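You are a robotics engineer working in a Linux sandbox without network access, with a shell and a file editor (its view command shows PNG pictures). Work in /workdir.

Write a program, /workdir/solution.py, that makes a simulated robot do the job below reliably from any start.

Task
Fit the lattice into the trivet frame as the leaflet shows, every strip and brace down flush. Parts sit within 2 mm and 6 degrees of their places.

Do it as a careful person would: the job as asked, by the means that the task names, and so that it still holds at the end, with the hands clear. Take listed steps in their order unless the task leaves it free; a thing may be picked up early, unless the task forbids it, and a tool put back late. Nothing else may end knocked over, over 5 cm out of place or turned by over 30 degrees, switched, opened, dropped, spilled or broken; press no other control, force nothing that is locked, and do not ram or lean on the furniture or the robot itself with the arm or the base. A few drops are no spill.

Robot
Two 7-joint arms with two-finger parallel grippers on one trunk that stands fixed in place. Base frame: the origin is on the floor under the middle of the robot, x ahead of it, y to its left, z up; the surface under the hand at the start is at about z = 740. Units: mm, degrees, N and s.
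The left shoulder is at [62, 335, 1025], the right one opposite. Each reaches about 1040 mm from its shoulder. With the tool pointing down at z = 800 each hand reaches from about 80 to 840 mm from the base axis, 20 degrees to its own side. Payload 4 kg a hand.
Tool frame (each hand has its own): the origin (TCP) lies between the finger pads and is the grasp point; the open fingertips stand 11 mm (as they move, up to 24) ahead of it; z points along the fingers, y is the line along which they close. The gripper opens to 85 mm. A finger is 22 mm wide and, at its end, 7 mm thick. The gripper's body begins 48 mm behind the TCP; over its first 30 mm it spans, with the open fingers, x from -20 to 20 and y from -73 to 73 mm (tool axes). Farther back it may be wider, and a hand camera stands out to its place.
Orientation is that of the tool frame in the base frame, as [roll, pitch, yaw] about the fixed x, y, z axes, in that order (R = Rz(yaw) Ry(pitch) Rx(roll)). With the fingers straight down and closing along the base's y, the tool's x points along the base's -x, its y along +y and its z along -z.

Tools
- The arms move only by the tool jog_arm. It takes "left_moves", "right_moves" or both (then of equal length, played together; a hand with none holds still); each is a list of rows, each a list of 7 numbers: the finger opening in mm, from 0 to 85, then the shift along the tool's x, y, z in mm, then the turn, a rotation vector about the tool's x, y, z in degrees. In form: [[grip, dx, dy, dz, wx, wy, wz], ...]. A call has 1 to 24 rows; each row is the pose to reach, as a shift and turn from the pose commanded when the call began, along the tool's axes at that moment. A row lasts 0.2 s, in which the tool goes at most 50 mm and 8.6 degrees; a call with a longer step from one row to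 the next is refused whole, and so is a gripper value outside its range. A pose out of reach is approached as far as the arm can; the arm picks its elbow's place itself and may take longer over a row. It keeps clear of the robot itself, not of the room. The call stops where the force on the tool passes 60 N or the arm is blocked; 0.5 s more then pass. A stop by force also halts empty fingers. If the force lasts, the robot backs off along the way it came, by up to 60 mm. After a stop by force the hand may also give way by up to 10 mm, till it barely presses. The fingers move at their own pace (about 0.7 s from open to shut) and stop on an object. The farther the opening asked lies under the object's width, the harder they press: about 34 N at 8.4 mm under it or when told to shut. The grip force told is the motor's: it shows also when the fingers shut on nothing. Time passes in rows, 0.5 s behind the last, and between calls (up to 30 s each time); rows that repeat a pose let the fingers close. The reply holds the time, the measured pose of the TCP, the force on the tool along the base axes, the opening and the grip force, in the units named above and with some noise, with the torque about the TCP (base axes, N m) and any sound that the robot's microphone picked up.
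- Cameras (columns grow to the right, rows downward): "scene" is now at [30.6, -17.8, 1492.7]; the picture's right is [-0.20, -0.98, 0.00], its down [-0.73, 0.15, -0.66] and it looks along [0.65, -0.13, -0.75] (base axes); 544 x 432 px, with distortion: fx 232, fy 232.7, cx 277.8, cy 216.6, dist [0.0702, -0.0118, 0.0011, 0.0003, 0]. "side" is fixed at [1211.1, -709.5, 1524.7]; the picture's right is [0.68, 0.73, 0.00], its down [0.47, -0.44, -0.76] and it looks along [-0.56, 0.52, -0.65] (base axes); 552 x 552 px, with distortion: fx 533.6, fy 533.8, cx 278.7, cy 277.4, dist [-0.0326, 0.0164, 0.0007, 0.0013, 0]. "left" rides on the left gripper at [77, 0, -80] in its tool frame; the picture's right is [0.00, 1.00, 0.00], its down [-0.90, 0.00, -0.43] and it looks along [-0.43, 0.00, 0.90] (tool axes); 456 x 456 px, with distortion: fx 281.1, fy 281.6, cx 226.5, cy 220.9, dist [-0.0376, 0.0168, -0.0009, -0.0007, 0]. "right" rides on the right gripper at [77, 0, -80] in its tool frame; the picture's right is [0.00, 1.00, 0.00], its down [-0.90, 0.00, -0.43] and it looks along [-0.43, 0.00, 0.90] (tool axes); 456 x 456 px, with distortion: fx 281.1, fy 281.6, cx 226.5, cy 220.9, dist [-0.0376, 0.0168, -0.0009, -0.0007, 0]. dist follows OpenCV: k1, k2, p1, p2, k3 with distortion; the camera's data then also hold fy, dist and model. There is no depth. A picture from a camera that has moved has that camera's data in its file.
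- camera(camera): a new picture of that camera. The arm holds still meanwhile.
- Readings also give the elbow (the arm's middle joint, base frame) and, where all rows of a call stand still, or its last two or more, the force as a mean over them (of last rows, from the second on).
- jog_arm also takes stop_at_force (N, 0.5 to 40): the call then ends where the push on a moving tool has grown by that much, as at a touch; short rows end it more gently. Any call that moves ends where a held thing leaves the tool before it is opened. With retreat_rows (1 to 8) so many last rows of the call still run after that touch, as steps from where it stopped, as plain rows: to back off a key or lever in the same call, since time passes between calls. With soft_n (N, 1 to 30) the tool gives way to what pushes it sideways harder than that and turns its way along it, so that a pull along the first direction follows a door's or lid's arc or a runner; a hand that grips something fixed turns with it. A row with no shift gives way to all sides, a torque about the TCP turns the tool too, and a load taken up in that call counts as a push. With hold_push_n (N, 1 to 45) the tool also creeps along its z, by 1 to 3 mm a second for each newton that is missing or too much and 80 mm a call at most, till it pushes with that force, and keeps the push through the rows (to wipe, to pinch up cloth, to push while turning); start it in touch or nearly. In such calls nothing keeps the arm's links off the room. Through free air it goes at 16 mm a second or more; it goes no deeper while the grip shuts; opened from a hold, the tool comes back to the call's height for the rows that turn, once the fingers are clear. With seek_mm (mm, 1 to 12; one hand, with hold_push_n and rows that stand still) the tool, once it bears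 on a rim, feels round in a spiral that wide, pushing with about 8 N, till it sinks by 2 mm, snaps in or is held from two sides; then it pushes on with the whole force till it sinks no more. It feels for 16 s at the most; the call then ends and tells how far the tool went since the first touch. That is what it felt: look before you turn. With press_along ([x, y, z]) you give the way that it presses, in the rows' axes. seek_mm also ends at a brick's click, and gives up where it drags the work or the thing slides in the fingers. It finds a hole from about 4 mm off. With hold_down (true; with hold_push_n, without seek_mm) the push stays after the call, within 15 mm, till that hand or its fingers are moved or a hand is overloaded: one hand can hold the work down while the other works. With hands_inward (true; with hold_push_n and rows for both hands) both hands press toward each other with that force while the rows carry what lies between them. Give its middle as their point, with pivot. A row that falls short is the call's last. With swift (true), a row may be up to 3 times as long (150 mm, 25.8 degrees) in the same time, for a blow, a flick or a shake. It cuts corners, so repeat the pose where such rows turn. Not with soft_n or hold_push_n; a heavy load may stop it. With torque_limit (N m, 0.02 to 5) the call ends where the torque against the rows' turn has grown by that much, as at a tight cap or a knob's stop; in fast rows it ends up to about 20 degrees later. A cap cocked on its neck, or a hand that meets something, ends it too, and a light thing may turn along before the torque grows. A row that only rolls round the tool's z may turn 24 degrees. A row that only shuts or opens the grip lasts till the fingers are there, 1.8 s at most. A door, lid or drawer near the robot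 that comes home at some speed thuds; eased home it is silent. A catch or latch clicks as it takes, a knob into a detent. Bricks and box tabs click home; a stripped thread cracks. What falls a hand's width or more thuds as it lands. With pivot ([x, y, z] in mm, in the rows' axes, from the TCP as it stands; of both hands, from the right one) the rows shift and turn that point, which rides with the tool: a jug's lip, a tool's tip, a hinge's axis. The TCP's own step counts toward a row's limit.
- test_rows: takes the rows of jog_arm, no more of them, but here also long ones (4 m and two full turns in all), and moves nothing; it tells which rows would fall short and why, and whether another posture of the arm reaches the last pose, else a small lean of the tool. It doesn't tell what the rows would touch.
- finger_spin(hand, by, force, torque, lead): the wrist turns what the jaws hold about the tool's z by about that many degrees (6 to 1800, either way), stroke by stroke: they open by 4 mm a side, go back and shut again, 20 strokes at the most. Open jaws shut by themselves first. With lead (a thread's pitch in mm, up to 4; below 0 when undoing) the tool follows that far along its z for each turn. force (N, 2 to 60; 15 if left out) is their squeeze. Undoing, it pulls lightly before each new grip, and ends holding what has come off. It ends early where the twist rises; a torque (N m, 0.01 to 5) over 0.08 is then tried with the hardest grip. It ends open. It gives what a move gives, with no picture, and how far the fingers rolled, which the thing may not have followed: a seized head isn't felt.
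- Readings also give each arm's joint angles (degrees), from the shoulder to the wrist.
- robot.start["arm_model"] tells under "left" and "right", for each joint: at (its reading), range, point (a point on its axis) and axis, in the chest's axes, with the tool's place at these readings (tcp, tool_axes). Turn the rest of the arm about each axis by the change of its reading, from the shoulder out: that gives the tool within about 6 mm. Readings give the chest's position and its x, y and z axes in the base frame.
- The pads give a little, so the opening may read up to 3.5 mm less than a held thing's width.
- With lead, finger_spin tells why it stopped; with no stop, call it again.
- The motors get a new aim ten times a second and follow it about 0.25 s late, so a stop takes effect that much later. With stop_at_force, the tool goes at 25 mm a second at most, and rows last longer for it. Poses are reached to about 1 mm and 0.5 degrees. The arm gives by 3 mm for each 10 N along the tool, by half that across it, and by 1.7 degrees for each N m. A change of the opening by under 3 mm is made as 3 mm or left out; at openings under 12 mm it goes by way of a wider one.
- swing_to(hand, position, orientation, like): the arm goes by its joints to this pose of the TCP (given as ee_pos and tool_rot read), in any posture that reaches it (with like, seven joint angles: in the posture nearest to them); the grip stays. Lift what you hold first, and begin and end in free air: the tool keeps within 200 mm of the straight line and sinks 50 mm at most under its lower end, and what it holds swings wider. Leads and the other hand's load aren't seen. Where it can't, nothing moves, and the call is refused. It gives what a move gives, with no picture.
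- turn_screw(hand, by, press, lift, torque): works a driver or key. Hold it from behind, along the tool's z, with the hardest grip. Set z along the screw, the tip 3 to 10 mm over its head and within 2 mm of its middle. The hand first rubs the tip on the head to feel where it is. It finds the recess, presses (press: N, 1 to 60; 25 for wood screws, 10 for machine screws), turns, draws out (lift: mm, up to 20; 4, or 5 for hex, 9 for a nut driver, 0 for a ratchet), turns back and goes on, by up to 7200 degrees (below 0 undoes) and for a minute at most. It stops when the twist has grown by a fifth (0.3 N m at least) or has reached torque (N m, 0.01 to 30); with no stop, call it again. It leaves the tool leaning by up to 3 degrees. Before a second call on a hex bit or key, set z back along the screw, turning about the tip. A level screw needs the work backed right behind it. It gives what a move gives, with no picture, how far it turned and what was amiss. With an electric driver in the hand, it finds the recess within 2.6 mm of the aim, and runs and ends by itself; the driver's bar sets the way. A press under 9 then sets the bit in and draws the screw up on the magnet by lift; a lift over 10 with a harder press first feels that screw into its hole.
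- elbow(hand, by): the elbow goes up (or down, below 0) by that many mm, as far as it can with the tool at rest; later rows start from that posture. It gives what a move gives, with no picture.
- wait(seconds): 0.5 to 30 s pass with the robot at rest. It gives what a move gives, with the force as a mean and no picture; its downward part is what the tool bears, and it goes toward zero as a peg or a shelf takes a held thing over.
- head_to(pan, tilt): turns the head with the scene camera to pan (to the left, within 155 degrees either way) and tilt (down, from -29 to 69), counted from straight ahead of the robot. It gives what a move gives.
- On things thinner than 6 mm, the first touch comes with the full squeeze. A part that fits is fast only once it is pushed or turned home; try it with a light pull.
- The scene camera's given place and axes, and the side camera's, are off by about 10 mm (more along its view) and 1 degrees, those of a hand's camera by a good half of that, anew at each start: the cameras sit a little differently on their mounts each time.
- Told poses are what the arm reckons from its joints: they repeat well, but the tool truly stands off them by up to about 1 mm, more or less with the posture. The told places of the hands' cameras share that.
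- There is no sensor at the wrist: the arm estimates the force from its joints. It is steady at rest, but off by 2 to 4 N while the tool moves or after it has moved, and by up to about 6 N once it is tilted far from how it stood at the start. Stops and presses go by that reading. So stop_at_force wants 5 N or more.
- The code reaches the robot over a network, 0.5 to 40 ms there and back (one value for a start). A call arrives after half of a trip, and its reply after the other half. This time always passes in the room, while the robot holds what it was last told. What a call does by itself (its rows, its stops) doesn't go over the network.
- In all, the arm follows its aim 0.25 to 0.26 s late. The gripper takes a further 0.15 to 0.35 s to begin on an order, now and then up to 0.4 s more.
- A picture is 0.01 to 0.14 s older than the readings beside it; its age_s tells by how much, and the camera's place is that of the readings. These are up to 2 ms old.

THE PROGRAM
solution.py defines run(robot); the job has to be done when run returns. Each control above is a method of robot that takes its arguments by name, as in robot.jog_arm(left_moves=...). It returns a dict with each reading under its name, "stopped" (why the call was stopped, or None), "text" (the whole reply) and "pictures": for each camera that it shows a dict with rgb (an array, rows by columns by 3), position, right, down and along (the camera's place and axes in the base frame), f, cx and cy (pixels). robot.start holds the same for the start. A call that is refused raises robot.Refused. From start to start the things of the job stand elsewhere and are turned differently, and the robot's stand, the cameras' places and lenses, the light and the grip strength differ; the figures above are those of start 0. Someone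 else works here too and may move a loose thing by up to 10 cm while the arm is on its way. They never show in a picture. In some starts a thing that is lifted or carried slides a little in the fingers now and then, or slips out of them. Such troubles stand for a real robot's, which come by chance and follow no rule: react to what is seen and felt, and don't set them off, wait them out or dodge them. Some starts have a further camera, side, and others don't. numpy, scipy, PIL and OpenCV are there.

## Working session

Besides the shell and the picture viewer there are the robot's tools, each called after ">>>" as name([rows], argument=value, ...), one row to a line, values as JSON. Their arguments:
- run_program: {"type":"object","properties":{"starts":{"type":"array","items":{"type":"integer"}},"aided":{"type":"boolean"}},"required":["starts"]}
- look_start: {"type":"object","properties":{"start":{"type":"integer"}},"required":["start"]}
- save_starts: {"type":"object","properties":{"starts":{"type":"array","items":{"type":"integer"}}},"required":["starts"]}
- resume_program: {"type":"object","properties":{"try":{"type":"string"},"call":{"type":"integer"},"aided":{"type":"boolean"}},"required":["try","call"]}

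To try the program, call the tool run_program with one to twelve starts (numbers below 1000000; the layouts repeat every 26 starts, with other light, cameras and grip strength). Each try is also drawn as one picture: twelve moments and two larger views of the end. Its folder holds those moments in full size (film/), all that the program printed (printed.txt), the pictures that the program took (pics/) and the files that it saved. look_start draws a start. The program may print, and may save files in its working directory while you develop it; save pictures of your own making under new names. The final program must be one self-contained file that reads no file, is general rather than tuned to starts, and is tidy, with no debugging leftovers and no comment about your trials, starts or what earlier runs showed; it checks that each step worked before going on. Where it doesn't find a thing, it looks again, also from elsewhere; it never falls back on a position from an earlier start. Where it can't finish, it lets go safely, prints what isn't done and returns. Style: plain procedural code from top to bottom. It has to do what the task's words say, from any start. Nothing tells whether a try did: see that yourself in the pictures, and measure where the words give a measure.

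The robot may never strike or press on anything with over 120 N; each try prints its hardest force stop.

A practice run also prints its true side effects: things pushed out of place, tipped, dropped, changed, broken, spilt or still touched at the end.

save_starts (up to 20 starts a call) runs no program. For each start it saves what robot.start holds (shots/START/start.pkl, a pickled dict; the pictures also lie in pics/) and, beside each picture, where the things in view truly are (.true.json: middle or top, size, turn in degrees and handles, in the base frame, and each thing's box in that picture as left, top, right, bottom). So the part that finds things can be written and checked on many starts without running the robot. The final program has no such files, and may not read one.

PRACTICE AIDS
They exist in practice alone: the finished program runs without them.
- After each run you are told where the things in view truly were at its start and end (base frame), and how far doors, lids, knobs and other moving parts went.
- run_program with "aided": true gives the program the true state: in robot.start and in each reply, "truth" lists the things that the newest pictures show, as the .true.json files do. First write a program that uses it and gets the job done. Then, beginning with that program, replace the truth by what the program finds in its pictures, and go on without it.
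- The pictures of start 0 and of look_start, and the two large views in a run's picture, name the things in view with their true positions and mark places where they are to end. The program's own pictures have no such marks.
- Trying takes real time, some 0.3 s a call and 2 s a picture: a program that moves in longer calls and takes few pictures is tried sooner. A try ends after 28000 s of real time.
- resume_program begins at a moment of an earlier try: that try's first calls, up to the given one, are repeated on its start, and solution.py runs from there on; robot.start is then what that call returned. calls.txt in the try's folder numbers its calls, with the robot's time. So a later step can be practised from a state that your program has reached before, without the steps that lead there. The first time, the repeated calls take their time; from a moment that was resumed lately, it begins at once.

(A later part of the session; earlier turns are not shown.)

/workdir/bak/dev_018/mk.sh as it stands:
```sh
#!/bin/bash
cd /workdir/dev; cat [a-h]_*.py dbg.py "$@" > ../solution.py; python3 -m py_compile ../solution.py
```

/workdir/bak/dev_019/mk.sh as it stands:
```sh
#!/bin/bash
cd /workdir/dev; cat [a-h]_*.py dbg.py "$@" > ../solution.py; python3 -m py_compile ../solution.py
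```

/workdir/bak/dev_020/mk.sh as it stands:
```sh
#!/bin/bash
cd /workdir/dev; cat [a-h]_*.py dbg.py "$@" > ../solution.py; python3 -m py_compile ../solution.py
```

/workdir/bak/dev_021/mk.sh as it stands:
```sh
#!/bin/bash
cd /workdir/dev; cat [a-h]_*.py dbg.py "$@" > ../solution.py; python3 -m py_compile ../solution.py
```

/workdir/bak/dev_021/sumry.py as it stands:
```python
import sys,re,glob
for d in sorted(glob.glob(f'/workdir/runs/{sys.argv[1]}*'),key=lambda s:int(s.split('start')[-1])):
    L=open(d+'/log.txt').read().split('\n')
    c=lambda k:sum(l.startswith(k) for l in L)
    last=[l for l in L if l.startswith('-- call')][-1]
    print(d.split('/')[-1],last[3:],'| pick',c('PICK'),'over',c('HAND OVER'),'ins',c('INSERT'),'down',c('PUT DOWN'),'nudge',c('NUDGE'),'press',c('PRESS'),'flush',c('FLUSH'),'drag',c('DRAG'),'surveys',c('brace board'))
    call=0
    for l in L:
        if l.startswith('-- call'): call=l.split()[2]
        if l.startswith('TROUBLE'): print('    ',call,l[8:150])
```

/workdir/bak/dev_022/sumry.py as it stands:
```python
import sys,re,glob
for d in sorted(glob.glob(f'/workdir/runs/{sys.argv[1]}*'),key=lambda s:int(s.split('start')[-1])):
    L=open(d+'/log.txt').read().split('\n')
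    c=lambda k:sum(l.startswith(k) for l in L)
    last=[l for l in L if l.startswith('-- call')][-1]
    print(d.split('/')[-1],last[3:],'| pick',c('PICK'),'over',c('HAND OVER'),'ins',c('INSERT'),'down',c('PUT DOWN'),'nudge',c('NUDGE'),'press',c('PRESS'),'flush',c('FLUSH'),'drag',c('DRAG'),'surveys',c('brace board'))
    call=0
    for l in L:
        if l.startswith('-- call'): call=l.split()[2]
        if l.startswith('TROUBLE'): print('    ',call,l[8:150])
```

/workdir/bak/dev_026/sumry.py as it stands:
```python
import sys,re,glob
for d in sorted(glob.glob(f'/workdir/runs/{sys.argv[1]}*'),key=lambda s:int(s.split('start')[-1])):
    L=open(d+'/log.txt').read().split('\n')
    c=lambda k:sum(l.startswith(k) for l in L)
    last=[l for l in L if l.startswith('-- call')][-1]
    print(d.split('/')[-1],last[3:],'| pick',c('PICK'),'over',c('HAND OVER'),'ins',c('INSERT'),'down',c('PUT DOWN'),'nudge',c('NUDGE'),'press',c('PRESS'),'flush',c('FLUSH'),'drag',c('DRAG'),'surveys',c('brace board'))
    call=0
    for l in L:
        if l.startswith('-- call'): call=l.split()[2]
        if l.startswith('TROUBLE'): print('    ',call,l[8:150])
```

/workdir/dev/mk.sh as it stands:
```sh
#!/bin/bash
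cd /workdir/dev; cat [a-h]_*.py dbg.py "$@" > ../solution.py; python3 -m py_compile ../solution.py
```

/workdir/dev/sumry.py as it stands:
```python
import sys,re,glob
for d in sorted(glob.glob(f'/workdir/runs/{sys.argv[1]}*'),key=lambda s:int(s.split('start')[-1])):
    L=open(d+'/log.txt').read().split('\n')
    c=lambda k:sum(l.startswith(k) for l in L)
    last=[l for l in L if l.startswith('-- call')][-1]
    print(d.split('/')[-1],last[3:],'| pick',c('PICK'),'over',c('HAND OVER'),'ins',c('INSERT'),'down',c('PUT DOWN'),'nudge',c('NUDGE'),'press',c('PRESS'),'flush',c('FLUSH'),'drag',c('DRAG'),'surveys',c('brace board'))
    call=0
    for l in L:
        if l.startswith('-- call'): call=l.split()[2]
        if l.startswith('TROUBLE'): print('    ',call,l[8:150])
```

View /workdir/v.png

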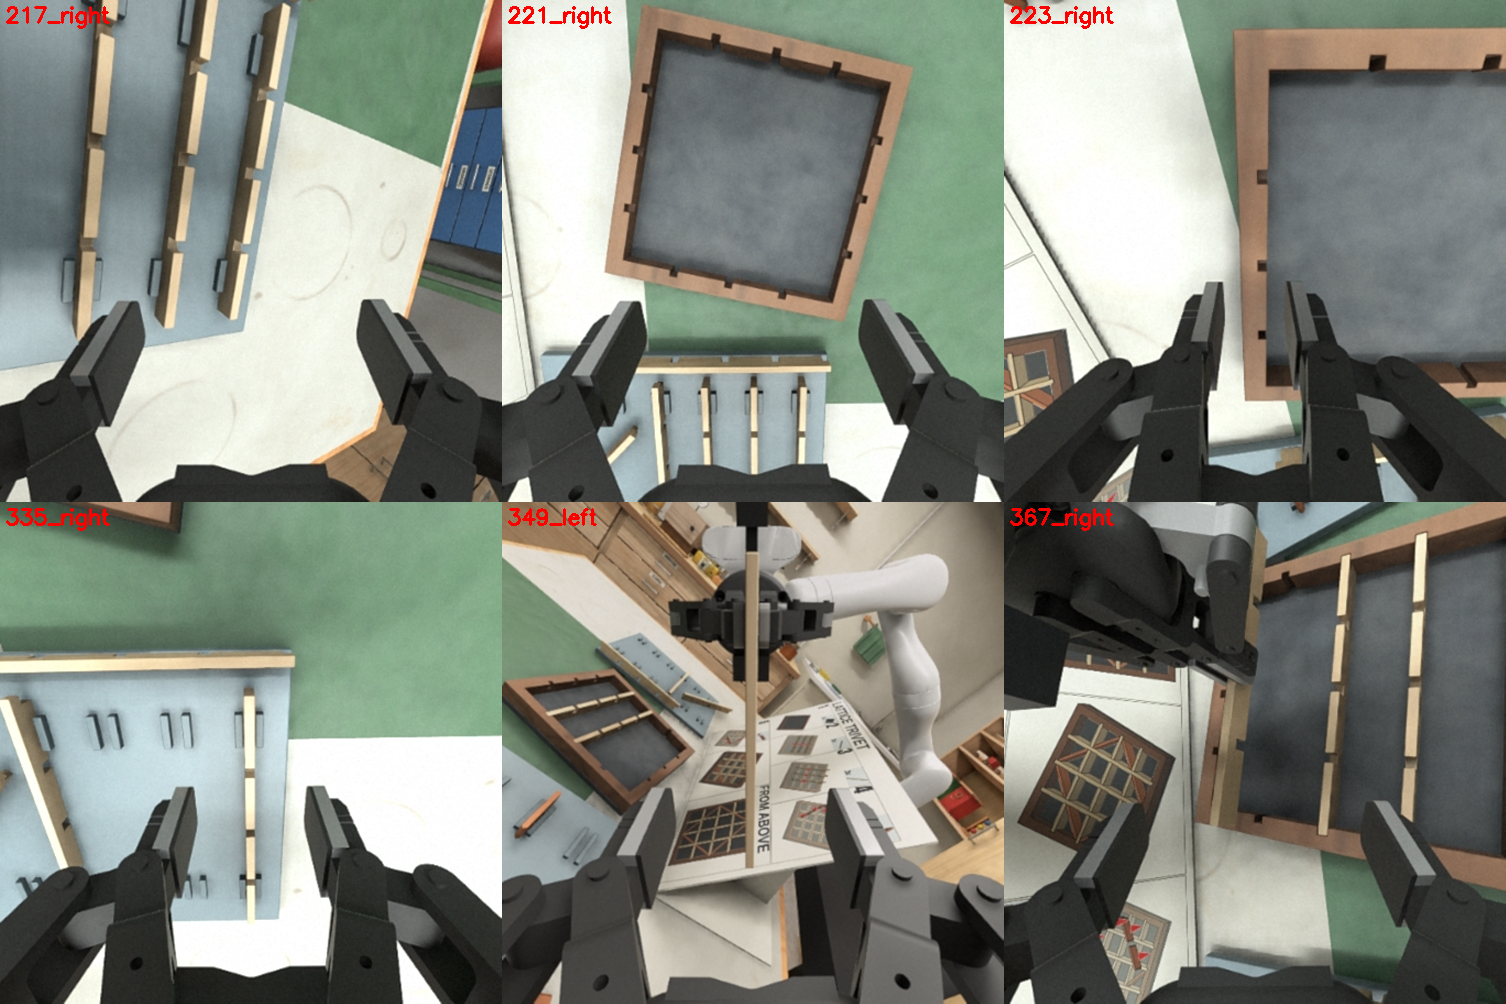

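```bash
cd /workdir && sed -n 1,215p dev/c_vis.py
```

```text
# ---------------------------------------------------------------- pictures and edge fitting

def told_pose(picture):
    axes = np.stack([picture["right"], picture["down"], picture["along"]], 1)
    return pose(picture["position"], Rotation.from_matrix(axes).as_rotvec(degrees=True))


def look(job, hand):
    """A new picture from a hand's camera, with all that is needed to measure in it."""
    picture = job.robot.camera(camera=hand)["pictures"][hand]
    tool = told_pose(picture) @ inv(job.eye[hand])
    return Thing(hand=hand, picture=picture, tool=tool, told=told_pose(picture),
                 image=cv2.GaussianBlur(picture["rgb"].astype(np.float32), (0, 0), 0.7),
                 fingers=placed(tool, finger_boxes(job.read[hand + "_grip_width"])),
                 other_arm=hand_now(job, OTHER[hand]))


def camera_pose(job, view):
    return view.told @ job.mount[view.hand]


def pixels(view, Q):
    """Pixels of points that are given in the camera's axes."""
    p = view.picture
    depth = np.maximum(Q[..., 2], 1e-3)
    x, y = Q[..., 0] / depth, Q[..., 1] / depth
    k1, k2, p1, p2, k3 = (float(k) for k in p["dist"])
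    r = np.minimum(x * x + y * y, 2.0)
    stretch = 1 + r * (k1 + r * (k2 + r * k3))
    return np.stack([p["cx"] + p["f"] * (x * stretch + 2 * p1 * x * y + p2 * (r + 2 * x * x)),
                     p["cy"] + p["fy"] * (y * stretch + 2 * p2 * x * y + p1 * (r + 2 * y * y))], -1)


def in_sight(job, view, points, blockers=None, border=3, hands=True):
    """Pixels of base-frame points, and which of the points the view shows."""
    camera = camera_pose(job, view)
    at = pixels(view, apply(inv(camera), points))
    shown = ((at > border) & (at < np.array(view.image.shape[1::-1]) - 1 - border)).all(-1)
    B = [grown(view.fingers, job.mount_doubt), grown(view.other_arm, job.mount_doubt + 1)] if hands else [boxes()]
    B.append(leaflet_boxes(job))
    if blockers is not None:
        B.append(blockers)
    shown[shown] = ~hidden(camera[:3, 3], points[shown], np.vstack(B))
    return at, shown


def sample(image, at):
    """The image's values at an array of pixels."""
    flat = at.reshape(-1, 2).astype(np.float32)
    padded = np.resize(flat, (len(flat) // 512 + 1, 512, 2))
    values = cv2.remap(image, padded, None, cv2.INTER_LINEAR, borderMode=cv2.BORDER_REPLICATE)
    return values.reshape((-1,) + image.shape[2:])[:len(flat)].reshape(at.shape[:-1] + image.shape[2:])


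def seen_edges(job, view, shape, T, blockers=None):
    """The edge samples of a shape at T that the view shows as clean steps."""
    edges = shape["edges"]
    camera = camera_pose(job, view)
    sight = apply(inv(T), camera[:3, 3]) - edges[:, :3]
    distance = norm(sight, axis=1)
    facing = np.stack([dot(sight, edges[:, 6:9]), dot(sight, edges[:, 9:12])], 1) / distance[:, None]
    width = facing * edges[:, 12:14] * view.picture["f"] / distance[:, None]
    clean = (width.max(1) > 2.0) & (norm(np.cross(sight, edges[:, 3:6]), axis=1) > 0.25 * distance)
    edges, width = edges[clean], width[clean]
    B = placed(T, grown(shape["solid"], -0.2))
    points = apply(T, edges[:, :3])
    shown = in_sight(job, view, points, B if blockers is None else np.vstack([B, blockers]))[1]
    edges, width = edges[shown], width[shown].min(1)
    outward = edges[:, 6:9] + edges[:, 9:12]
    return Thing(view=view, eye=inv(camera), points=edges[:, :3] - EASED * outward, along=edges[:, 3:6],
                 outward=outward, outline=width < 1.5, weight=np.where((width > 0.3) & (width < 3.0), 0.25, 1.0))


def edge_geometry(seen, T):
    """Pixels and outward normals of seen edge samples, and their shifts per unit of pose change and of swelling."""
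    M = seen.eye @ T
    at = pixels(seen.view, apply(M, seen.points))
    shifts = np.stack([pixels(seen.view, apply(M, seen.points + 0.1 * axis)) - at for axis in np.eye(3)], -1) * 10
    tangent = unit((shifts @ seen.along[..., None])[..., 0])
    normal = tangent[:, ::-1] * (1, -1)
    normal *= np.where(dot(normal, (shifts @ seen.outward[..., None])[..., 0]) < 0, -1, 1)[:, None]
    per_mm = (normal[:, None] @ shifts)[:, 0]
    return at, normal, np.c_[per_mm, np.radians(np.cross(seen.points, per_mm)), dot(per_mm, seen.outward)]


def across(image, at, normal, steps):
    """The image along each normal, averaged a little along the edge."""
    middle = at[:, None] + normal[:, None] * steps[:, None]
    tangent = normal[:, None, ::-1] * (1, -1)
    return sum(sample(image, middle + k * tangent) for k in (-1, 0, 1)) / 3


def step_strength(profile, span):
    """How much of an edge there is, from 0 to 1, between samples that lie `span` apart."""
    logs = np.log(profile[..., :3] + 25)
    change = norm(logs[:, span:] - logs[:, :-span], axis=-1)
    return change / (change + 0.15)


def search_pose(job, views, shape, T, spread, blockers=None):
    """The pose near T, within about `spread`, at which the shape's edges best meet the pictures'."""
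    spread = np.array(spread, float)
    gains, slopes = [], []
    steps = np.arange(-30.0, 31.0)
    for view in views:
        seen = seen_edges(job, view, shape, T, blockers)
        if len(seen.points) > 5:
            some = np.linspace(0, len(seen.points) - 1, min(len(seen.points), 900 // len(views))).astype(int)
            at, normal, slope = (values[some] for values in edge_geometry(seen, T))
            gains.append(step_strength(across(view.image, at, normal, np.r_[-31, steps, 31]), 2))
            slopes.append(slope[:, :6])
    if not gains:
        return T
    gain, slope = np.vstack(gains), np.vstack(slopes)
    gain[:, [0, -1]] = 0.2
    rows = np.arange(len(gain)) * len(steps)
    middle, scatter = np.zeros(6), np.diag(spread ** 2)
    for _ in range(8):
        tries = job.random.multivariate_normal(middle, scatter, 400)
        blur = max(0.3, 0.25 * np.std((tries - middle) @ slope.T))
        smooth = cv2.GaussianBlur(gain, (2 * int(3 * blur) + 3, 1), blur).ravel()
        index = np.clip(tries @ slope.T + 30.5, 0, 60).astype(int)
        scores = smooth[index + rows].mean(1) - 0.002 * ((tries / spread) ** 2).sum(1)
        best = tries[np.argsort(-scores)[:25]]
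        middle, scatter = best.mean(0), 1.3 * np.cov(best.T) + 0.05 * scatter
    return nudged(T, middle)


def edge_offsets(seen, T, reach):
    """How far, in pixels, the picture's edge lies from each sample; with its contrast and the pose's slopes."""
    at, normal, slope = edge_geometry(seen, T)
    steps = np.arange(-reach - 1, reach + 1.1, 0.5)
    profile = across(seen.view.image, at, normal, steps)
    change = norm(profile[:, 2:] - profile[:, :-2], axis=-1)
    before, here, after, steps = change[:, :-2], change[:, 1:-1], change[:, 2:], steps[2:-2]
    peaks = np.where((here >= before) & (here > after), here, 0) * np.exp(-0.5 * (steps / reach) ** 2)
    pick = np.arange(len(at)), peaks.argmax(1)
    fraction = 0.25 * (before - after)[pick] / np.minimum((before - 2 * here + after)[pick], -1e-6)
    contrast = np.where(peaks[pick] > 0, here[pick], 0)
    return steps[pick[1]] + np.clip(fraction, -0.5, 0.5), contrast, slope


def fit_pose(job, views, shape, T, doubt, blockers=None, about=None, reaches=(3, 2, 1.5, 1.5)):
    """Fits a shape's edges to the views, from T on. `doubt` tells how far off `about` (or T) may be."""
    about = T if about is None else about
    prior = 1 / np.r_[doubt, 0.15] ** 2
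    seens = [seen_edges(job, view, shape, T, blockers) for view in views]
    seens = [seen for seen in seens if len(seen.points) > 5]
    if not seens:
        return Thing(pose=T, support=0.0, count=0, firmness=np.diag(prior[:6]))
    trust = np.concatenate([seen.weight for seen in seens])
    for reach in reaches:
        miss, contrast, slope = (np.concatenate(c) for c in zip(*[edge_offsets(seen, T, reach) for seen in seens]))
        drift, step = np.r_[offset(about, T), 0], np.zeros(7)
        for _ in range(4):
            left = miss - slope @ step
            weight = trust * contrast ** 2 / (contrast ** 2 + 60) / (1 + (3 * left / reach) ** 2) ** 2
            firmness = slope.T @ (weight[:, None] * slope) + np.diag(prior)
            step = np.linalg.solve(firmness, slope.T @ (weight * miss) - prior * drift)
        T = nudged(T, step[:6])
    good = (np.abs(miss - slope @ step) < 0.8) & (contrast > 5)
    return Thing(pose=T, support=np.average(good, weights=trust), count=len(good), firmness=inv(inv(firmness)[:6, :6]))


# ---------------------------------------------------------------- finding the large things

AREA = np.array([[330.0, -660.0], [960.0, 660.0]])
WARMTH, REDNESS, GREENNESS = (1, 0, -1), (1, -1, 0), (-0.5, 1, -0.5)
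CLOTH = 0.42


def tint(view, weights):
    """A mix of the logarithms of red, green and blue, for each pixel."""
    return np.log(view.image + 20) @ np.array(weights, np.float32)


def area_points(cell, height):
    x, y = (np.arange(low, high, cell) for low, high in AREA.T)
    return grid(x, y, [height]), (len(x), len(y))


def top_view(job, views, images, height, cell):
    """Mean of the views' images on a level plane over the work area, and where any of them shows it."""
    points, size = area_points(cell, height)
    total, count = np.zeros(len(points), np.float32), np.zeros(len(points), np.float32)
    for view, image in zip(views, images):
        at, shown = in_sight(job, view, points)
        total[shown] += sample(image, at[shown])
        count += shown
    return (total / np.maximum(count, 1)).reshape(size), (count > 0).astype(np.float32).reshape(size)


def find_rectangle(job, values, shown, cell, half, band, turns):
    """Level pose at which a rim of width `band` round a rectangle stands out most in a top view."""
    size = int((norm(half) + 20) / cell)
    around = grid(*[np.arange(-size, size + 1) * cell] * 2, [0])
    best = (-np.inf, None)
    for turn in turns:
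        local = apply(pose(turn=(0, 0, -turn)), around)[:, :2].reshape(2 * size + 1, -1, 2)
        beyond = np.abs(local) - half
        depth = -beyond.max(-1)
        rim = (depth > 0) & (depth < band)
        beside = (depth > -14) & (depth < band + 14) & ~rim
        score = 0
        for side in (beyond[..., 0] > beyond[..., 1], beyond[..., 0] <= beyond[..., 1]):
            means, cover = [], 1
            for region in (rim & side, beside & side):
                kernel = region.astype(np.float32) / region.sum()
                share = cv2.filter2D(shown, -1, kernel, borderType=cv2.BORDER_CONSTANT)
                means.append(cv2.filter2D(values, -1, kernel, borderType=cv2.BORDER_CONSTANT) / (share + 1e-3))
                cover = np.minimum(cover, share)
            score = score + np.sqrt(np.maximum((means[0] - means[1]) * np.clip(2.5 * cover - 0.75, 0, 1), 0)) / 2
        if score.max() ** 2 > best[0]:
```

```bash
cd /workdir && bash dev/mk.sh && wc -l solution.py
```

```text
2345 solution.py
```

>>> run_program(starts=[2603,2610,2617,2607,2614,2606])

```text
start 2603: the program ran to its end; ended at 1129 s after 849 calls; force stops 0; side effects: none; picture: runs/037_start2603/film.png
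truly, at the start (base frame, mm): trivet frame middle [710.0, -118.0, 754.0], turned -103.0 degrees; bearer strip middle [755.0, -395.0, 760.0], turned 90.0 degrees; cross strip middle [623.0, -395.0, 760.0], turned 90.0 degrees; bearer strip middle [711.0, -395.0, 760.0], turned 90.0 degrees; cross strip middle [536.0, -420.0, 760.0], turned 47.0 degrees; bearer strip middle [667.0, -395.0, 760.0], turned 90.0 degrees; cross strip middle [685.0, -284.0, 760.0], turned -180.0 degrees; cherry brace middle [697.0, 121.0, 760.0], turned -48.0 degrees; cherry brace middle [781.0, 248.0, 749.0], turned -81.0 degrees; cherry brace middle [635.0, 92.0, 760.0], turned 90.0 degrees; cherry brace middle [541.0, 230.0, 742.0], turned 101.0 degrees; cherry brace middle [783.0, 99.0, 749.0], turned 156.0 degrees; cherry brace middle [700.0, 275.0, 742.0], turned -33.0 degrees; cherry brace middle [596.0, 255.0, 756.0], turned -77.0 degrees; cherry brace middle [544.0, 65.0, 749.0], turned 89.0 degrees; trivet leaflet middle [400.0, -120.0, 873.0], turned 90.0 degrees
truly, at the end (base frame, mm): trivet frame middle [704.0, -117.0, 754.0], turned -103.0 degrees; bearer strip middle [704.0, -117.0, 759.0], turned -103.0 degrees; cross strip middle [694.0, -162.0, 759.0], turned 167.0 degrees; bearer strip middle [749.0, -127.0, 759.0], turned 77.0 degrees; cross strip middle [704.0, -117.0, 759.0], turned 167.0 degrees; bearer strip middle [660.0, -106.0, 759.0], turned -103.0 degrees; cross strip middle [715.0, -72.0, 759.0], turned -13.0 degrees; cherry brace middle [666.0, -179.0, 759.0], turned -59.0 degrees; cherry brace middle [743.0, -55.0, 759.0], turned -59.0 degrees; cherry brace middle [632.0, -123.0, 759.0], turned 121.0 degrees; cherry brace middle [699.0, -44.0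, 759.0], turned 32.0 degrees; cherry brace middle [643.0, -78.0, 759.0], turned -148.0 degrees; cherry brace middle [777.0, -110.0, 759.0], turned -58.0 degrees; cherry brace middle [766.0, -155.0, 759.0], turned -148.0 degrees; cherry brace middle [711.0, -189.0, 759.0], turned 31.0 degrees; strip board middle [645.0, -395.0, 748.0], turned 90.0 degrees
Done: all strips and braces sit flush in the frame.

start 2610: the program ran to its end; ended at 1373 s after 967 calls; force stops 0; side effects: none; picture: runs/037_start2610/film.png
truly, at the start (base frame, mm): trivet frame middle [683.0, -23.0, 754.0], turned -7.0 degrees; bearer strip middle [755.0, -295.0, 760.0], turned 90.0 degrees; cross strip middle [623.0, -295.0, 760.0], turned 90.0 degrees; bearer strip middle [711.0, -295.0, 760.0], turned 90.0 degrees; cross strip middle [579.0, -295.0, 760.0], turned 90.0 degrees; bearer strip middle [667.0, -295.0, 760.0], turned 90.0 degrees; cross strip middle [535.0, -295.0, 760.0], turned 90.0 degrees; cherry brace middle [757.0, 236.0, 760.0], turned 165.0 degrees; cherry brace middle [637.0, 256.0, 760.0], turned 9.0 degrees; cherry brace middle [608.0, 199.0, 760.0], turned 117.0 degrees; cherry brace middle [538.0, 171.0, 742.0], turned 87.0 degrees; cherry brace middle [729.0, 350.0, 749.0], turned 7.0 degrees; cherry brace middle [661.0, 196.0, 760.0], turned 78.0 degrees; cherry brace middle [785.0, 276.0, 742.0], turned 62.0 degrees; cherry brace middle [570.0, 334.0, 760.0], turned 82.0 degrees; trivet leaflet middle [390.0, -32.0, 873.0], turned 89.0 degrees
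truly, at the end (base frame, mm): trivet frame middle [678.0, -20.0, 754.0], turned -8.0 degrees; bearer strip middle [684.0, 25.0, 759.0], turned -8.0 degrees; cross strip middle [632.0, -14.0, 759.0], turned -98.0 degrees; bearer strip middle [678.0, -20.0, 759.0], turned -8.0 degrees; cross strip middle [723.0, -27.0, 759.0], turned 82.0 degrees; bearer strip middle [672.0, -65.0, 759.0], turned -8.0 degrees; cross strip middle [678.0, -20.0, 759.0], turned -98.0 degrees; cherry brace middle [691.0, -92.0, 759.0], turned 37.0 degrees; cherry brace middle [607.0, -33.0, 759.0], turned -53.0 degrees; cherry brace middle [645.0, -85.0, 759.0], turned 126.0 degrees; cherry brace middle [749.0, -8.0, 759.0], turned 128.0 degrees; cherry brace middle [711.0, 45.0, 759.0], turned -53.0 degrees; cherry brace middle [613.0, 12.0, 759.0], turned 37.0 degrees; cherry brace middle [743.0, -52.0, 759.0], turned 37.0 degrees; cherry brace middle [665.0, 51.0, 759.0], turned 36.0 degrees; blue cloth middle [377.0, 408.0, 759.0], its own corners [[423.0, 361.0, 741.0], [466.0, 432.0, 759.0], [284.0, 451.0, 741.0], [287.0, 307.0, 741.0]], 27% lying open
Trouble: the fingers missed a brace.
Done: all strips and braces sit flush in the frame.

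start 2617: the program ran to its end; ended at 1630 s after 1177 calls; force stops 0; side effects: none; picture: runs/037_start2617/film.png
truly, at the start (base frame, mm): trivet frame middle [765.0, -78.0, 754.0], turned -114.0 degrees; bearer strip middle [755.0, -345.0, 760.0], turned 90.0 degrees; cross strip middle [491.0, -295.0, 743.0], turned -96.0 degrees; bearer strip middle [711.0, -345.0, 760.0], turned 90.0 degrees; cross strip middle [579.0, -345.0, 760.0], turned 90.0 degrees; bearer strip middle [667.0, -345.0, 760.0], turned 90.0 degrees; cross strip middle [547.0, -222.0, 759.0], turned -89.0 degrees; cherry brace middle [724.0, 264.0, 760.0], turned 76.0 degrees; cherry brace middle [664.0, 188.0, 760.0], turned 110.0 degrees; cherry brace middle [655.0, 275.0, 760.0], turned 36.0 degrees; cherry brace middle [538.0, 223.0, 742.0], turned 85.0 degrees; cherry brace middle [756.0, 307.0, 749.0], turned 58.0 degrees; cherry brace middle [607.0, 183.0, 760.0], turned 97.0 degrees; cherry brace middle [768.0, 145.0, 749.0], turned 90.0 degrees; cherry brace middle [535.0, 283.0, 742.0], turned -64.0 degrees; trivet leaflet middle [394.0, -58.0, 873.0], turned 88.0 degrees
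truly, at the end (base frame, mm): trivet frame middle [760.0, -74.0, 754.0], turned -114.0 degrees; bearer strip middle [718.0, -55.0, 759.0], turned -114.0 degrees; cross strip middle [778.0, -32.0, 759.0], turned -24.0 degrees; bearer strip middle [802.0, -92.0, 759.0], turned -114.0 degrees; cross strip middle [760.0, -74.0, 759.0], turned 156.0 degrees; bearer strip middle [760.0, -74.0, 759.0], turned -114.0 degrees; cross strip middle [741.0, -116.0, 759.0], turned -24.0 degrees; cherry brace middle [832.0, -80.0, 759.0], turned 111.0 degrees; cherry brace middle [711.0, -128.0, 759.0], turned 111.0 degrees; cherry brace middle [687.0, -67.0, 759.0], turned 111.0 degrees; cherry brace middle [706.0, -25.0, 759.0], turned 21.0 degrees; cherry brace middle [809.0, -20.0, 759.0], turned 111.0 degrees; cherry brace middle [753.0, -146.0, 759.0], turned -159.0 degrees; cherry brace middle [814.0, -122.0, 759.0], turned -158.0 degrees; cherry brace middle [766.0, -1.0, 759.0], turned -159.0 degrees; blue cloth middle [377.0, 358.0, 759.0], its own corners [[423.0, 311.0, 741.0], [466.0, 382.0, 759.0], [284.0, 401.0, 741.0], [287.0, 257.0, 741.0]], 27% lying open
Trouble: a part slipped out of the right hand.
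Trouble: the fingers missed a cross.
Trouble: the fingers missed a cross.
Trouble: the fingers missed a cross.
Trouble: a part slipped out of the left hand.
Done: all strips and braces sit flush in the frame.

start 2607: the program ran to its end; ended at 1306 s after 974 calls; force stops 0; side effects: none; picture: runs/037_start2607/film.png
truly, at the start (base frame, mm): trivet frame middle [666.0, 89.0, 754.0], turned -173.0 degrees; bearer strip middle [755.0, -195.0, 760.0], turned 90.0 degrees; cross strip middle [491.0, -234.0, 743.0], turned 84.0 degrees; bearer strip middle [711.0, -195.0, 760.0], turned 90.0 degrees; cross strip middle [579.0, -195.0, 760.0], turned 90.0 degrees; bearer strip middle [634.0, -232.0, 760.0], turned -81.0 degrees; cross strip middle [535.0, -195.0, 760.0], turned 90.0 degrees; cherry brace middle [735.0, 292.0, 760.0], turned 90.0 degrees; cherry brace middle [729.0, 432.0, 760.0], turned 156.0 degrees; cherry brace middle [635.0, 292.0, 760.0], turned 90.0 degrees; cherry brace middle [585.0, 271.0, 760.0], turned 91.0 degrees; cherry brace middle [756.0, 343.0, 760.0], turned -3.0 degrees; cherry brace middle [625.0, 455.0, 749.0], turned 161.0 degrees; cherry brace middle [635.0, 388.0, 760.0], turned 90.0 degrees; cherry brace middle [533.0, 326.0, 742.0], turned -90.0 degrees; trivet leaflet middle [390.0, 84.0, 873.0], turned 92.0 degrees
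truly, at the end (base frame, mm): trivet frame middle [663.0, 84.0, 754.0], turned -173.0 degrees; bearer strip middle [657.0, 130.0, 759.0], turned -173.0 degrees; cross strip middle [709.0, 90.0, 759.0], turned 97.0 degrees; bearer strip middle [663.0, 84.0, 759.0], turned -173.0 degrees; cross strip middle [663.0, 84.0, 759.0], turned 97.0 degrees; bearer strip middle [669.0, 39.0, 759.0], turned 7.0 degrees; cross strip middle [617.0, 78.0, 759.0], turned 97.0 degrees; cherry brace middle [632.0, 150.0, 759.0], turned 52.0 degrees; cherry brace middle [734.0, 69.0, 759.0], turned 52.0 degrees; cherry brace middle [597.0, 53.0, 759.0], turned 142.0 degrees; cherry brace middle [592.0, 98.0, 759.0], turned 52.0 degrees; cherry brace middle [649.0, 13.0, 759.0], turned -38.0 degrees; cherry brace middle [729.0, 115.0, 759.0], turned 142.0 degrees; cherry brace middle [694.0, 19.0, 759.0], turned 52.0 degrees; cherry brace middle [678.0, 155.0, 759.0], turned 141.0 degrees; blue cloth middle [377.0, 508.0, 759.0], its own corners [[423.0, 461.0, 741.0], [466.0, 532.0, 759.0], [284.0, 551.0, 741.0], [287.0, 407.0, 741.0]], 27% lying open
Trouble: the fingers missed a brace.
Trouble: the fingers missed a brace.
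Done: all strips and braces sit flush in the frame.

start 2614: the program ran to its end; ended at 1145 s after 816 calls; force stops 0; side effects: none; picture: runs/037_start2614/film.png
truly, at the start (base frame, mm): trivet frame middle [564.0, 7.0, 754.0], turned -2.0 degrees; bearer strip middle [495.0, 295.0, 760.0], turned -90.0 degrees; cross strip middle [735.0, 353.0, 760.0], turned -92.0 degrees; bearer strip middle [539.0, 295.0, 760.0], turned -90.0 degrees; cross strip middle [671.0, 295.0, 760.0], turned -90.0 degrees; bearer strip middle [597.0, 234.0, 760.0], turned -82.0 degrees; cross strip middle [715.0, 295.0, 760.0], turned -90.0 degrees; cherry brace middle [547.0, -220.0, 760.0], turned -100.0 degrees; cherry brace middle [579.0, -334.0, 760.0], turned 3.0 degrees; cherry brace middle [466.0, -318.0, 755.0], turned 11.0 degrees; cherry brace middle [708.0, -182.0, 742.0], turned -92.0 degrees; cherry brace middle [514.0, -268.0, 760.0], turned 92.0 degrees; cherry brace middle [602.0, -249.0, 760.0], turned 161.0 degrees; cherry brace middle [464.0, -205.0, 742.0], turned -119.0 degrees; cherry brace middle [665.0, -288.0, 760.0], turned -90.0 degrees; strip board middle [605.0, 295.0, 748.0], turned -90.0 degrees
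truly, at the end (base frame, mm): trivet frame middle [478.0, -25.0, 754.0], turned -4.0 degrees; bearer strip middle [474.0, -71.0, 759.0], turned 176.0 degrees; cross strip middle [432.0, -21.0, 759.0], turned -94.0 degrees; bearer strip middle [478.0, -25.0, 759.0], turned 175.0 degrees; cross strip middle [478.0, -25.0, 759.0], turned -95.0 degrees; bearer strip middle [481.0, 21.0, 759.0], turned 176.0 degrees; cross strip middle [524.0, -29.0, 759.0], turned -94.0 degrees; cherry brace middle [407.0, -42.0, 759.0], turned 131.0 degrees; cherry brace middle [459.0, 46.0, 759.0], turned 41.0 degrees; cherry brace middle [495.0, -96.0, 759.0], turned -140.0 degrees; cherry brace middle [506.0, 42.0, 759.0], turned 130.0 degrees; cherry brace middle [449.0, -92.0, 759.0], turned -50.0 degrees; cherry brace middle [545.0, -53.0, 759.0], turned -140.0 degrees; cherry brace middle [548.0, -8.0, 759.0], turned 130.0 degrees; cherry brace middle [411.0, 3.0, 759.0], turned 41.0 degrees; strip board middle [601.0, 295.0, 748.0], turned -90.0 degrees
Trouble: the frame is no longer where it was.
Done: all strips and braces sit flush in the frame.

start 2606: the program ran to its end; ended at 1934 s after 1281 calls; force stops 0; side effects: none; picture: runs/037_start2606/film.png
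truly, at the start (base frame, mm): trivet frame middle [730.0, 37.0, 754.0], turned -174.0 degrees; bearer strip middle [755.0, -245.0, 760.0], turned 90.0 degrees; cross strip middle [623.0, -245.0, 760.0], turned 90.0 degrees; bearer strip middle [711.0, -245.0, 760.0], turned 90.0 degrees; cross strip middle [579.0, -245.0, 760.0], turned 90.0 degrees; bearer strip middle [667.0, -245.0, 760.0], turned 90.0 degrees; cross strip middle [535.0, -245.0, 760.0], turned 90.0 degrees; cherry brace middle [781.0, 257.0, 742.0], turned 96.0 degrees; cherry brace middle [785.0, 350.0, 749.0], turned -91.0 degrees; cherry brace middle [604.0, 288.0, 760.0], turned 174.0 degrees; cherry brace middle [557.0, 385.0, 760.0], turned 2.0 degrees; cherry brace middle [680.0, 405.0, 742.0], turned 166.0 degrees; cherry brace middle [760.0, 376.0, 760.0], turned -77.0 degrees; cherry brace middle [687.0, 308.0, 760.0], turned -16.0 degrees; cherry brace middle [538.0, 359.0, 749.0], turned -155.0 degrees; trivet leaflet middle [400.0, 30.0, 873.0], turned 90.0 degrees
truly, at the end (base frame, mm): trivet frame middle [725.0, 35.0, 754.0], turned -174.0 degrees; bearer strip middle [729.0, -11.0, 759.0], turned -174.0 degrees; cross strip middle [771.0, 39.0, 759.0], turned -85.0 degrees; bearer strip middle [725.0, 35.0, 759.0], turned -175.0 degrees; cross strip middle [679.0, 30.0, 759.0], turned 95.0 degrees; bearer strip middle [721.0, 80.0, 759.0], turned -174.0 degrees; cross strip middle [725.0, 35.0, 759.0], turned 95.0 degrees; cherry brace middle [742.0, 106.0, 759.0], turned 140.0 degrees; cherry brace middle [696.0, 101.0, 759.0], turned -129.0 degrees; cherry brace middle [709.0, -37.0, 759.0], turned 140.0 degrees; cherry brace middle [654.0, 51.0, 759.0], turned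 51.0 degrees; cherry brace middle [792.0, 64.0, 759.0], turned -39.0 degrees; cherry brace middle [754.0, -32.0, 759.0], turned 50.0 degrees; cherry brace middle [659.0, 5.0, 759.0], turned -40.0 degrees; cherry brace middle [796.0, 18.0, 759.0], turned -130.0 degrees; blue cloth middle [377.0, 458.0, 759.0], its own corners [[423.0, 411.0, 741.0], [466.0, 482.0, 759.0], [284.0, 501.0, 741.0], [287.0, 357.0, 741.0]], 27% lying open
Trouble: a part slipped out of the right hand.
Trouble: a part slipped out of the right hand.
Trouble: the cross did not go in.
Trouble: the cross did not go in.
Trouble: the cross did not go in.
Trouble: a part slipped out of the left hand.
Trouble: the brace does not sit in the fingers as it should.
Trouble: the fingers missed a brace.
Trouble: the fingers missed a brace.
Trouble: a part slipped out of the left hand.
Done: all strips and braces sit flush in the frame.
```

```bash
cd /workdir && python3 dev/sumry.py 037; grep -E "cand.*(bearer|cross)|ends|inspect (bearer|cross)" runs/037_start2603/log.txt | cut -c1-170; cat runs/036_start2603/pics/217_right.json | head -c 900
```

```text
037_start2603 call 848 t 1125.5 cpu 91 MB 253 | pick 14 over 3 ins 14 down 0 nudge 0 press 0 flush 1 drag 2 surveys 1
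037_start2606 call 1280 t 1929.7 cpu 151 MB 250 | pick 21 over 6 ins 19 down 1 nudge 2 press 0 flush 1 drag 2 surveys 1
     293 a part slipped out of the right hand 
     417 a part slipped out of the right hand 
     459 the cross did not go in 
     499 the cross did not go in 
     540 the cross did not go in 
     661 a part slipped out of the left hand 
     819 the brace does not sit in the fingers as it should 
     925 the fingers missed a brace 
     954 the fingers missed a brace 
     1159 a part slipped out of the left hand 
037_start2607 call 973 t 1301.9 cpu 110 MB 253 | pick 16 over 2 ins 14 down 0 nudge 1 press 0 flush 2 drag 2 surveys 1
     791 the fingers missed a brace 
     822 the fingers missed a brace 
037_start2610 call 964 t 1367.2 cpu 116 MB 250 | pick 15 over 2 ins 14 down 0 nudge 1 press 0 flush 1 drag 2 surveys 1
     756 the fingers missed a brace 
037_start2614 call 815 t 1138.5 cpu 125 MB 251 | pick 14 over 2 ins 15 down 0 nudge 2 press 0 flush 1 drag 0 surveys 1
     128 the frame is no longer where it was 
037_start2617 call 1174 t 1624.2 cpu 122 MB 250 | pick 19 over 8 ins 14 down 0 nudge 1 press 0 flush 1 drag 2 surveys 1
     262 a part slipped out of the right hand 
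     435 the fingers missed a cross 
     468 the fingers missed a cross 
     499 the fingers missed a cross 
     679 a part slipped out of the left hand 
  cand 0.98 [ 685.  -282.5] 0 22 cross 0.89 944 [ 684.23 -283.28  760.84] True
  cand 0.96 [ 535. -420.] 48 22 cross 0.89 947 [ 534.99 -419.79  761.2 ] True
  cand 0.9 [ 755. -395.] 90 20 bearer 0.81 1018 [ 753.98 -394.87  759.61] True
  cand 0.87 [ 710.  -397.5] 90 21 bearer 0.82 1282 [ 710.   -394.91  760.44] True
  cand 0.84 [ 665.  -397.5] 90 21 bearer 0.89 1094 [ 666.22 -394.8   761.04] True
  cand 0.83 [ 622.5 -400. ] 90 21 cross 0.94 943 [ 622.2  -394.9   761.05] True
   ends [('cross', 1, 58.2), ('bearer', -1, 22.7)]
inspect cross [ 535.38 -419.57  760.17] 47.2 [-0. -0.  1.] 0.84 40
   ends [('cross', 1, 78.5), ('bearer', -1, 40.6)]
inspect cross [ 622.41 -394.64  760.17] 89.9 [ 0. -0.  1.] 0.92 41
   ends [('bearer', 1, 85.3), ('cross', -1, -3.1)]
inspect bearer [ 666.16 -395.12  760.88] 89.9 [-0.   -0.01  1.  ] 0.92 42
   ends [('cross', 1, 54.7), ('bearer', -1, 26.2)]
inspect cross [ 684.52 -283.97  760.17] 0.2 [-0.  0.  1.] 0.85 43
   ends [('bearer', 1, 97.2), ('cross', -1, -11.2)]
inspect bearer [ 710.09 -394.96  760.17] 89.9 [ 0. -0.  1.] 0.85 44
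   ends [('bearer', 1, 55.8), ('cross', -1, -22.4)]
inspect bearer [ 754.33 -393.66  760.17] 90.0 [ 0. -0.  1.] 0.82 45
{"position": [644.3, -402.9, 915.7], "right": [0.802, 0.1759, 0.5708], "down": [0.0399, -0.9693, 0.2425], "along": [0.5959, -0.1718, -0.7844], "f": 281.1, "cx": 226.5, "cy": 220.9, "fy": 281.6, "dist": [-0.0376, 0.0168, -0.0009, -0.0007, 0], "model": "radial", "age_s": 0.076}
```

```bash
cd /workdir && awk '/^-- call 417/,/^-- call 700/' runs/037_start2606/log.txt | grep -v -E "elbow|rose" | head -90 | cut -c1-260
```

```text
-- call 417 t 563.7 cpu 50 MB 250
PICK cross [ 598.09 -244.31  753.24] right 14.9 18.0 [-25.96 -22.86   0.     7.56 123.66 123.66] 12.0
  last look 99 0.96 220 [ 0.52 -0.06  0.18  0.01  0.11 -0.13]
  floor -1.0 -0.4064434518818416 F=[0.0, 1.3, -0.3] w=30.4 ff=0.1
  closed 18.0 18.0 F=[-0.6, 1.2, 1.9] w=18.0 ff=18.7
TROUBLE a part slipped out of the right hand 
-- call 426 t 575.8 cpu 50 MB 250
  frame 100 0.95 [-0.68  1.22 -0.16  0.05  0.01 -0.06]
-- call 431 t 582.7 cpu 50 MB 250
  cand 0.98 [ 600. -245.] 90 20 cross 0.94 767 [ 600.43 -244.51  753.26] True
   ends [('cross', 0, 77.3), ('bearer', 0, 12.2)]
inspect cross [ 600.43 -244.54  753.24] 92.4 [-0. -1. -0.] 0.9 105
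-- call 443 t 595.7 cpu 52 MB 250
PICK cross [ 600.43 -244.54  753.24] right 14.9 18.0 [-25.96 -22.86   0.     7.56 123.66 123.66] 12.0
  last look 106 0.98 220 [ 0.32 -0.02  0.05  0.01  0.05 -0.05]
  floor 1.0 1.7033838423820953 F=[0.3, 4.4, -1.8] w=30.4 ff=0.1
  closed 18.0 18.0 F=[0.4, 4.0, -2.1] w=18.0 ff=17.0
-- call 450 t 608.1 cpu 53 MB 250
HAND OVER right [ 652.33 -216.67  904.87] [ 0.43  0.9  -0.  ] [ 23.     0.    22.34   0.   180.     0.  ] 1.0
  held [107] 0.89 206 [ 0.15  0.43  0.08  0.09 -0.36  0.34]
  held [108] 1.0 131 [-0.32  0.17  0.05  0.04  0.01  0.16]
  closed 6.0 6.0 F=[-2.6, 1.9, 3.1] w=6.0 ff=21.6
-- call 459 t 625.1 cpu 53 MB 250
INSERT cross left [46.  0.]
  work 0.89 473 [ 0.39 -0.42  0.52  0.06  0.06  0.03]
  held [109] 0.69 112 [-0.05  0.26  0.7   0.03  0.61  0.13]
  work 0.87 351 [-0.14  0.42  0.27  0.08  0.05 -0.02]
  held [110] 0.84 112 [-3.94  0.66 -3.09  0.28 -5.22 -0.6 ] first 0.74 101
  trace 21:-0.2 20:-0.5 19:-0.7 18:-1.1 17:0.2 16:0.3 15:1.1 w0.6 14:1.3 w1.0 13:1.9 w1.2 w1.2 w1.2 w1.0 12:2.0 w2.0 w1.7 w1.3 w1.2 w1.2 w1.6
TROUBLE the cross did not go in 
-- call 492 t 699.4 cpu 53 MB 250
  frame 111 0.93 [ 0.75 -1.52  0.06  0.01  0.04 -0.04]
-- call 499 t 713.5 cpu 54 MB 250
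INSERT cross left [46.  0.]
  work 0.89 474 [-0.62  1.12  0.54  0.07  0.06  0.03]
  held [112] 0.95 83 [-0.04 -0.69  0.24  0.02 -0.52  0.4 ]
  work 0.89 352 [-0.24 -0.01  0.51  0.06  0.06 -0.01]
  held [113] 0.89 87 [-0.07  0.02  0.4   0.04  0.15  0.08]
  trace 21:-0.6 20:-0.3 19:-0.4 18:-0.3 17:-0.5 16:0.6 15:1.2 w0.1 14:1.2 w0.3 13:1.3 w0.4 12:1.3 w0.4 11:1.3 w0.9 10:1.9 w1.9 w1.9 w1.9 w1.8 w1.7 w1.7
TROUBLE the cross did not go in 
-- call 534 t 787.8 cpu 54 MB 250
  frame 114 0.92 [ 0.67 -0.82  0.09  0.02  0.02 -0.  ]
-- call 540 t 799.0 cpu 54 MB 250
INSERT cross left [46.  0.]
  work 0.91 469 [-0.57  0.86  0.45  0.06  0.07  0.02]
  held [115] 0.95 82 [-0.03 -0.15  0.1   0.01 -0.49  0.22]
  work 0.89 350 [-0.11 -0.12  0.55  0.07  0.07 -0.  ]
  held [116] 0.97 83 [-0.07  0.05  0.08  0.01 -0.24  0.04]
  trace 21:0.1 20:0.8 19:1.3 w-0.5 18:-0.1 17:-0.3 16:-0.4 15:-0.4 14:-0.5 13:0.3 12:0.7 11:1.6 w1.6 w1.6 w1.6 w1.5 w1.4 w1.4 10:2.4 w2.4 w2.4 w2.4 w2.3 w2.3 w2.3
TROUBLE the cross did not go in 
-- call 579 t 889.4 cpu 55 MB 250
  frame 117 0.93 [ 0.96 -0.79 -0.06  0.03  0.01 -0.04]
-- call 585 t 900.5 cpu 55 MB 250
PUT DOWN [490.   387.7  748.24]
-- call 593 t 917.9 cpu 59 MB 250
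  cand 0.95 [487.5 382.5] 60 14 cross 0.89 856 [487.63 383.6  747.73] True
   ends [('cross', 1, 29.8), ('bearer', -1, 11.4)]
inspect cross [487.4  383.53 748.24] 60.0 [0. 0. 1.] 0.88 122
-- call 605 t 931.0 cpu 61 MB 250
PICK cross [487.4  383.53 748.24] left 1.5 6.0 [-23.     0.    22.34   0.   180.     0.  ] 12.0
  last look 123 0.88 150 [ 0.3  -0.05  0.    0.01  0.   -0.05]
  closed 6.0 6.0 F=[-0.8, -0.5, 2.8] w=6.0 ff=21.8
-- call 612 t 941.8 cpu 62 MB 250
INSERT cross left [46.  0.]
  work 0.9 469 [-0.78  0.9   0.47  0.02  0.04  0.1 ]
  held [124] 0.8 98 [-0.63  0.53  0.51  0.03  0.01  0.19]
  work 0.88 371 [-0.1   0.01  0.82  0.04  0.04 -0.02]
  held [125] 0.89 89 [-0.31  0.03  0.26  0.02  0.09  0.02]
  trace 21:0.2 20:-0.1 19:0.1 18:-0.1 17:-0.1 16:-0.4 15:0.1 14:-0.1 13:0.1 12:0.1 11:-0.1 10:0.4 9:1.0 8:0.4 7:1.1 w0.2 6:1.0 5:0.6 4:1.4 w-0.1 2:0.3 1:0.4 0:1.1 w0.8 -1:1.8
  seated [126, 127] 0.0 0.8 0.83 [-0.03  0.15]
-- call 654 t 995.1 cpu 62 MB 250
PICK brace [759.21 377.02 760.02] left 0.0 5.0 [  0.     0.    22.32   0.   180.     0.  ] 12.0
  last look 128 0.95 104 [-0.18  0.15 -0.01 -0.04  0.   -0.6 ]
  closed 4.8 5.0 F=[-0.6, -1.2, 3.9] w=4.8 ff=19.9
-- call 661 t 1009.5 cpu 67 MB 250
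INSERT brace left [-69. -23.]
TROUBLE a part slipped out of the left hand 
-- call 662 t 1010.9 cpu 67 MB 250
  frame 129 0.95 [ 0.19  0.59 -0.1   0.03 -0.01 -0.05]
-- call 665 t 1014.4 cpu 67 MB 250
  cand 0.96 [715.  317.5] 129 19 brace 0.84 497 [716.85 317.68 756.34] True
inspect brace [716.9  317.76 755.7 ] 133.8 [0.02 0.96 0.29] 0.84 134
-- call 676 t 1025.8 cpu 69 MB 250
PICK brace [685.7  309.14 760.11] left 0.0 5.0 [  0.     0.    22.32   0.   180.     0.  ] 12.0
  last look 135 0.85 104 [-0.49  0.3  -0.03  0.01  0.    0.03]
  closed 4.8 5.0 F=[-1.5, 0.9, 1.5] w=4.8 ff=20.2
-- call 683 t 1040.3 cpu 73 MB 250
INSERT brace left [-69. -23.]
  work 0.88 550 [ 0.02 -0.06  0.55  0.06 -0.    0.07]
  held [136] 0.71 86 [-0.39 -0.42 -0.78 -0.07  0.15 -0.3 ]
```

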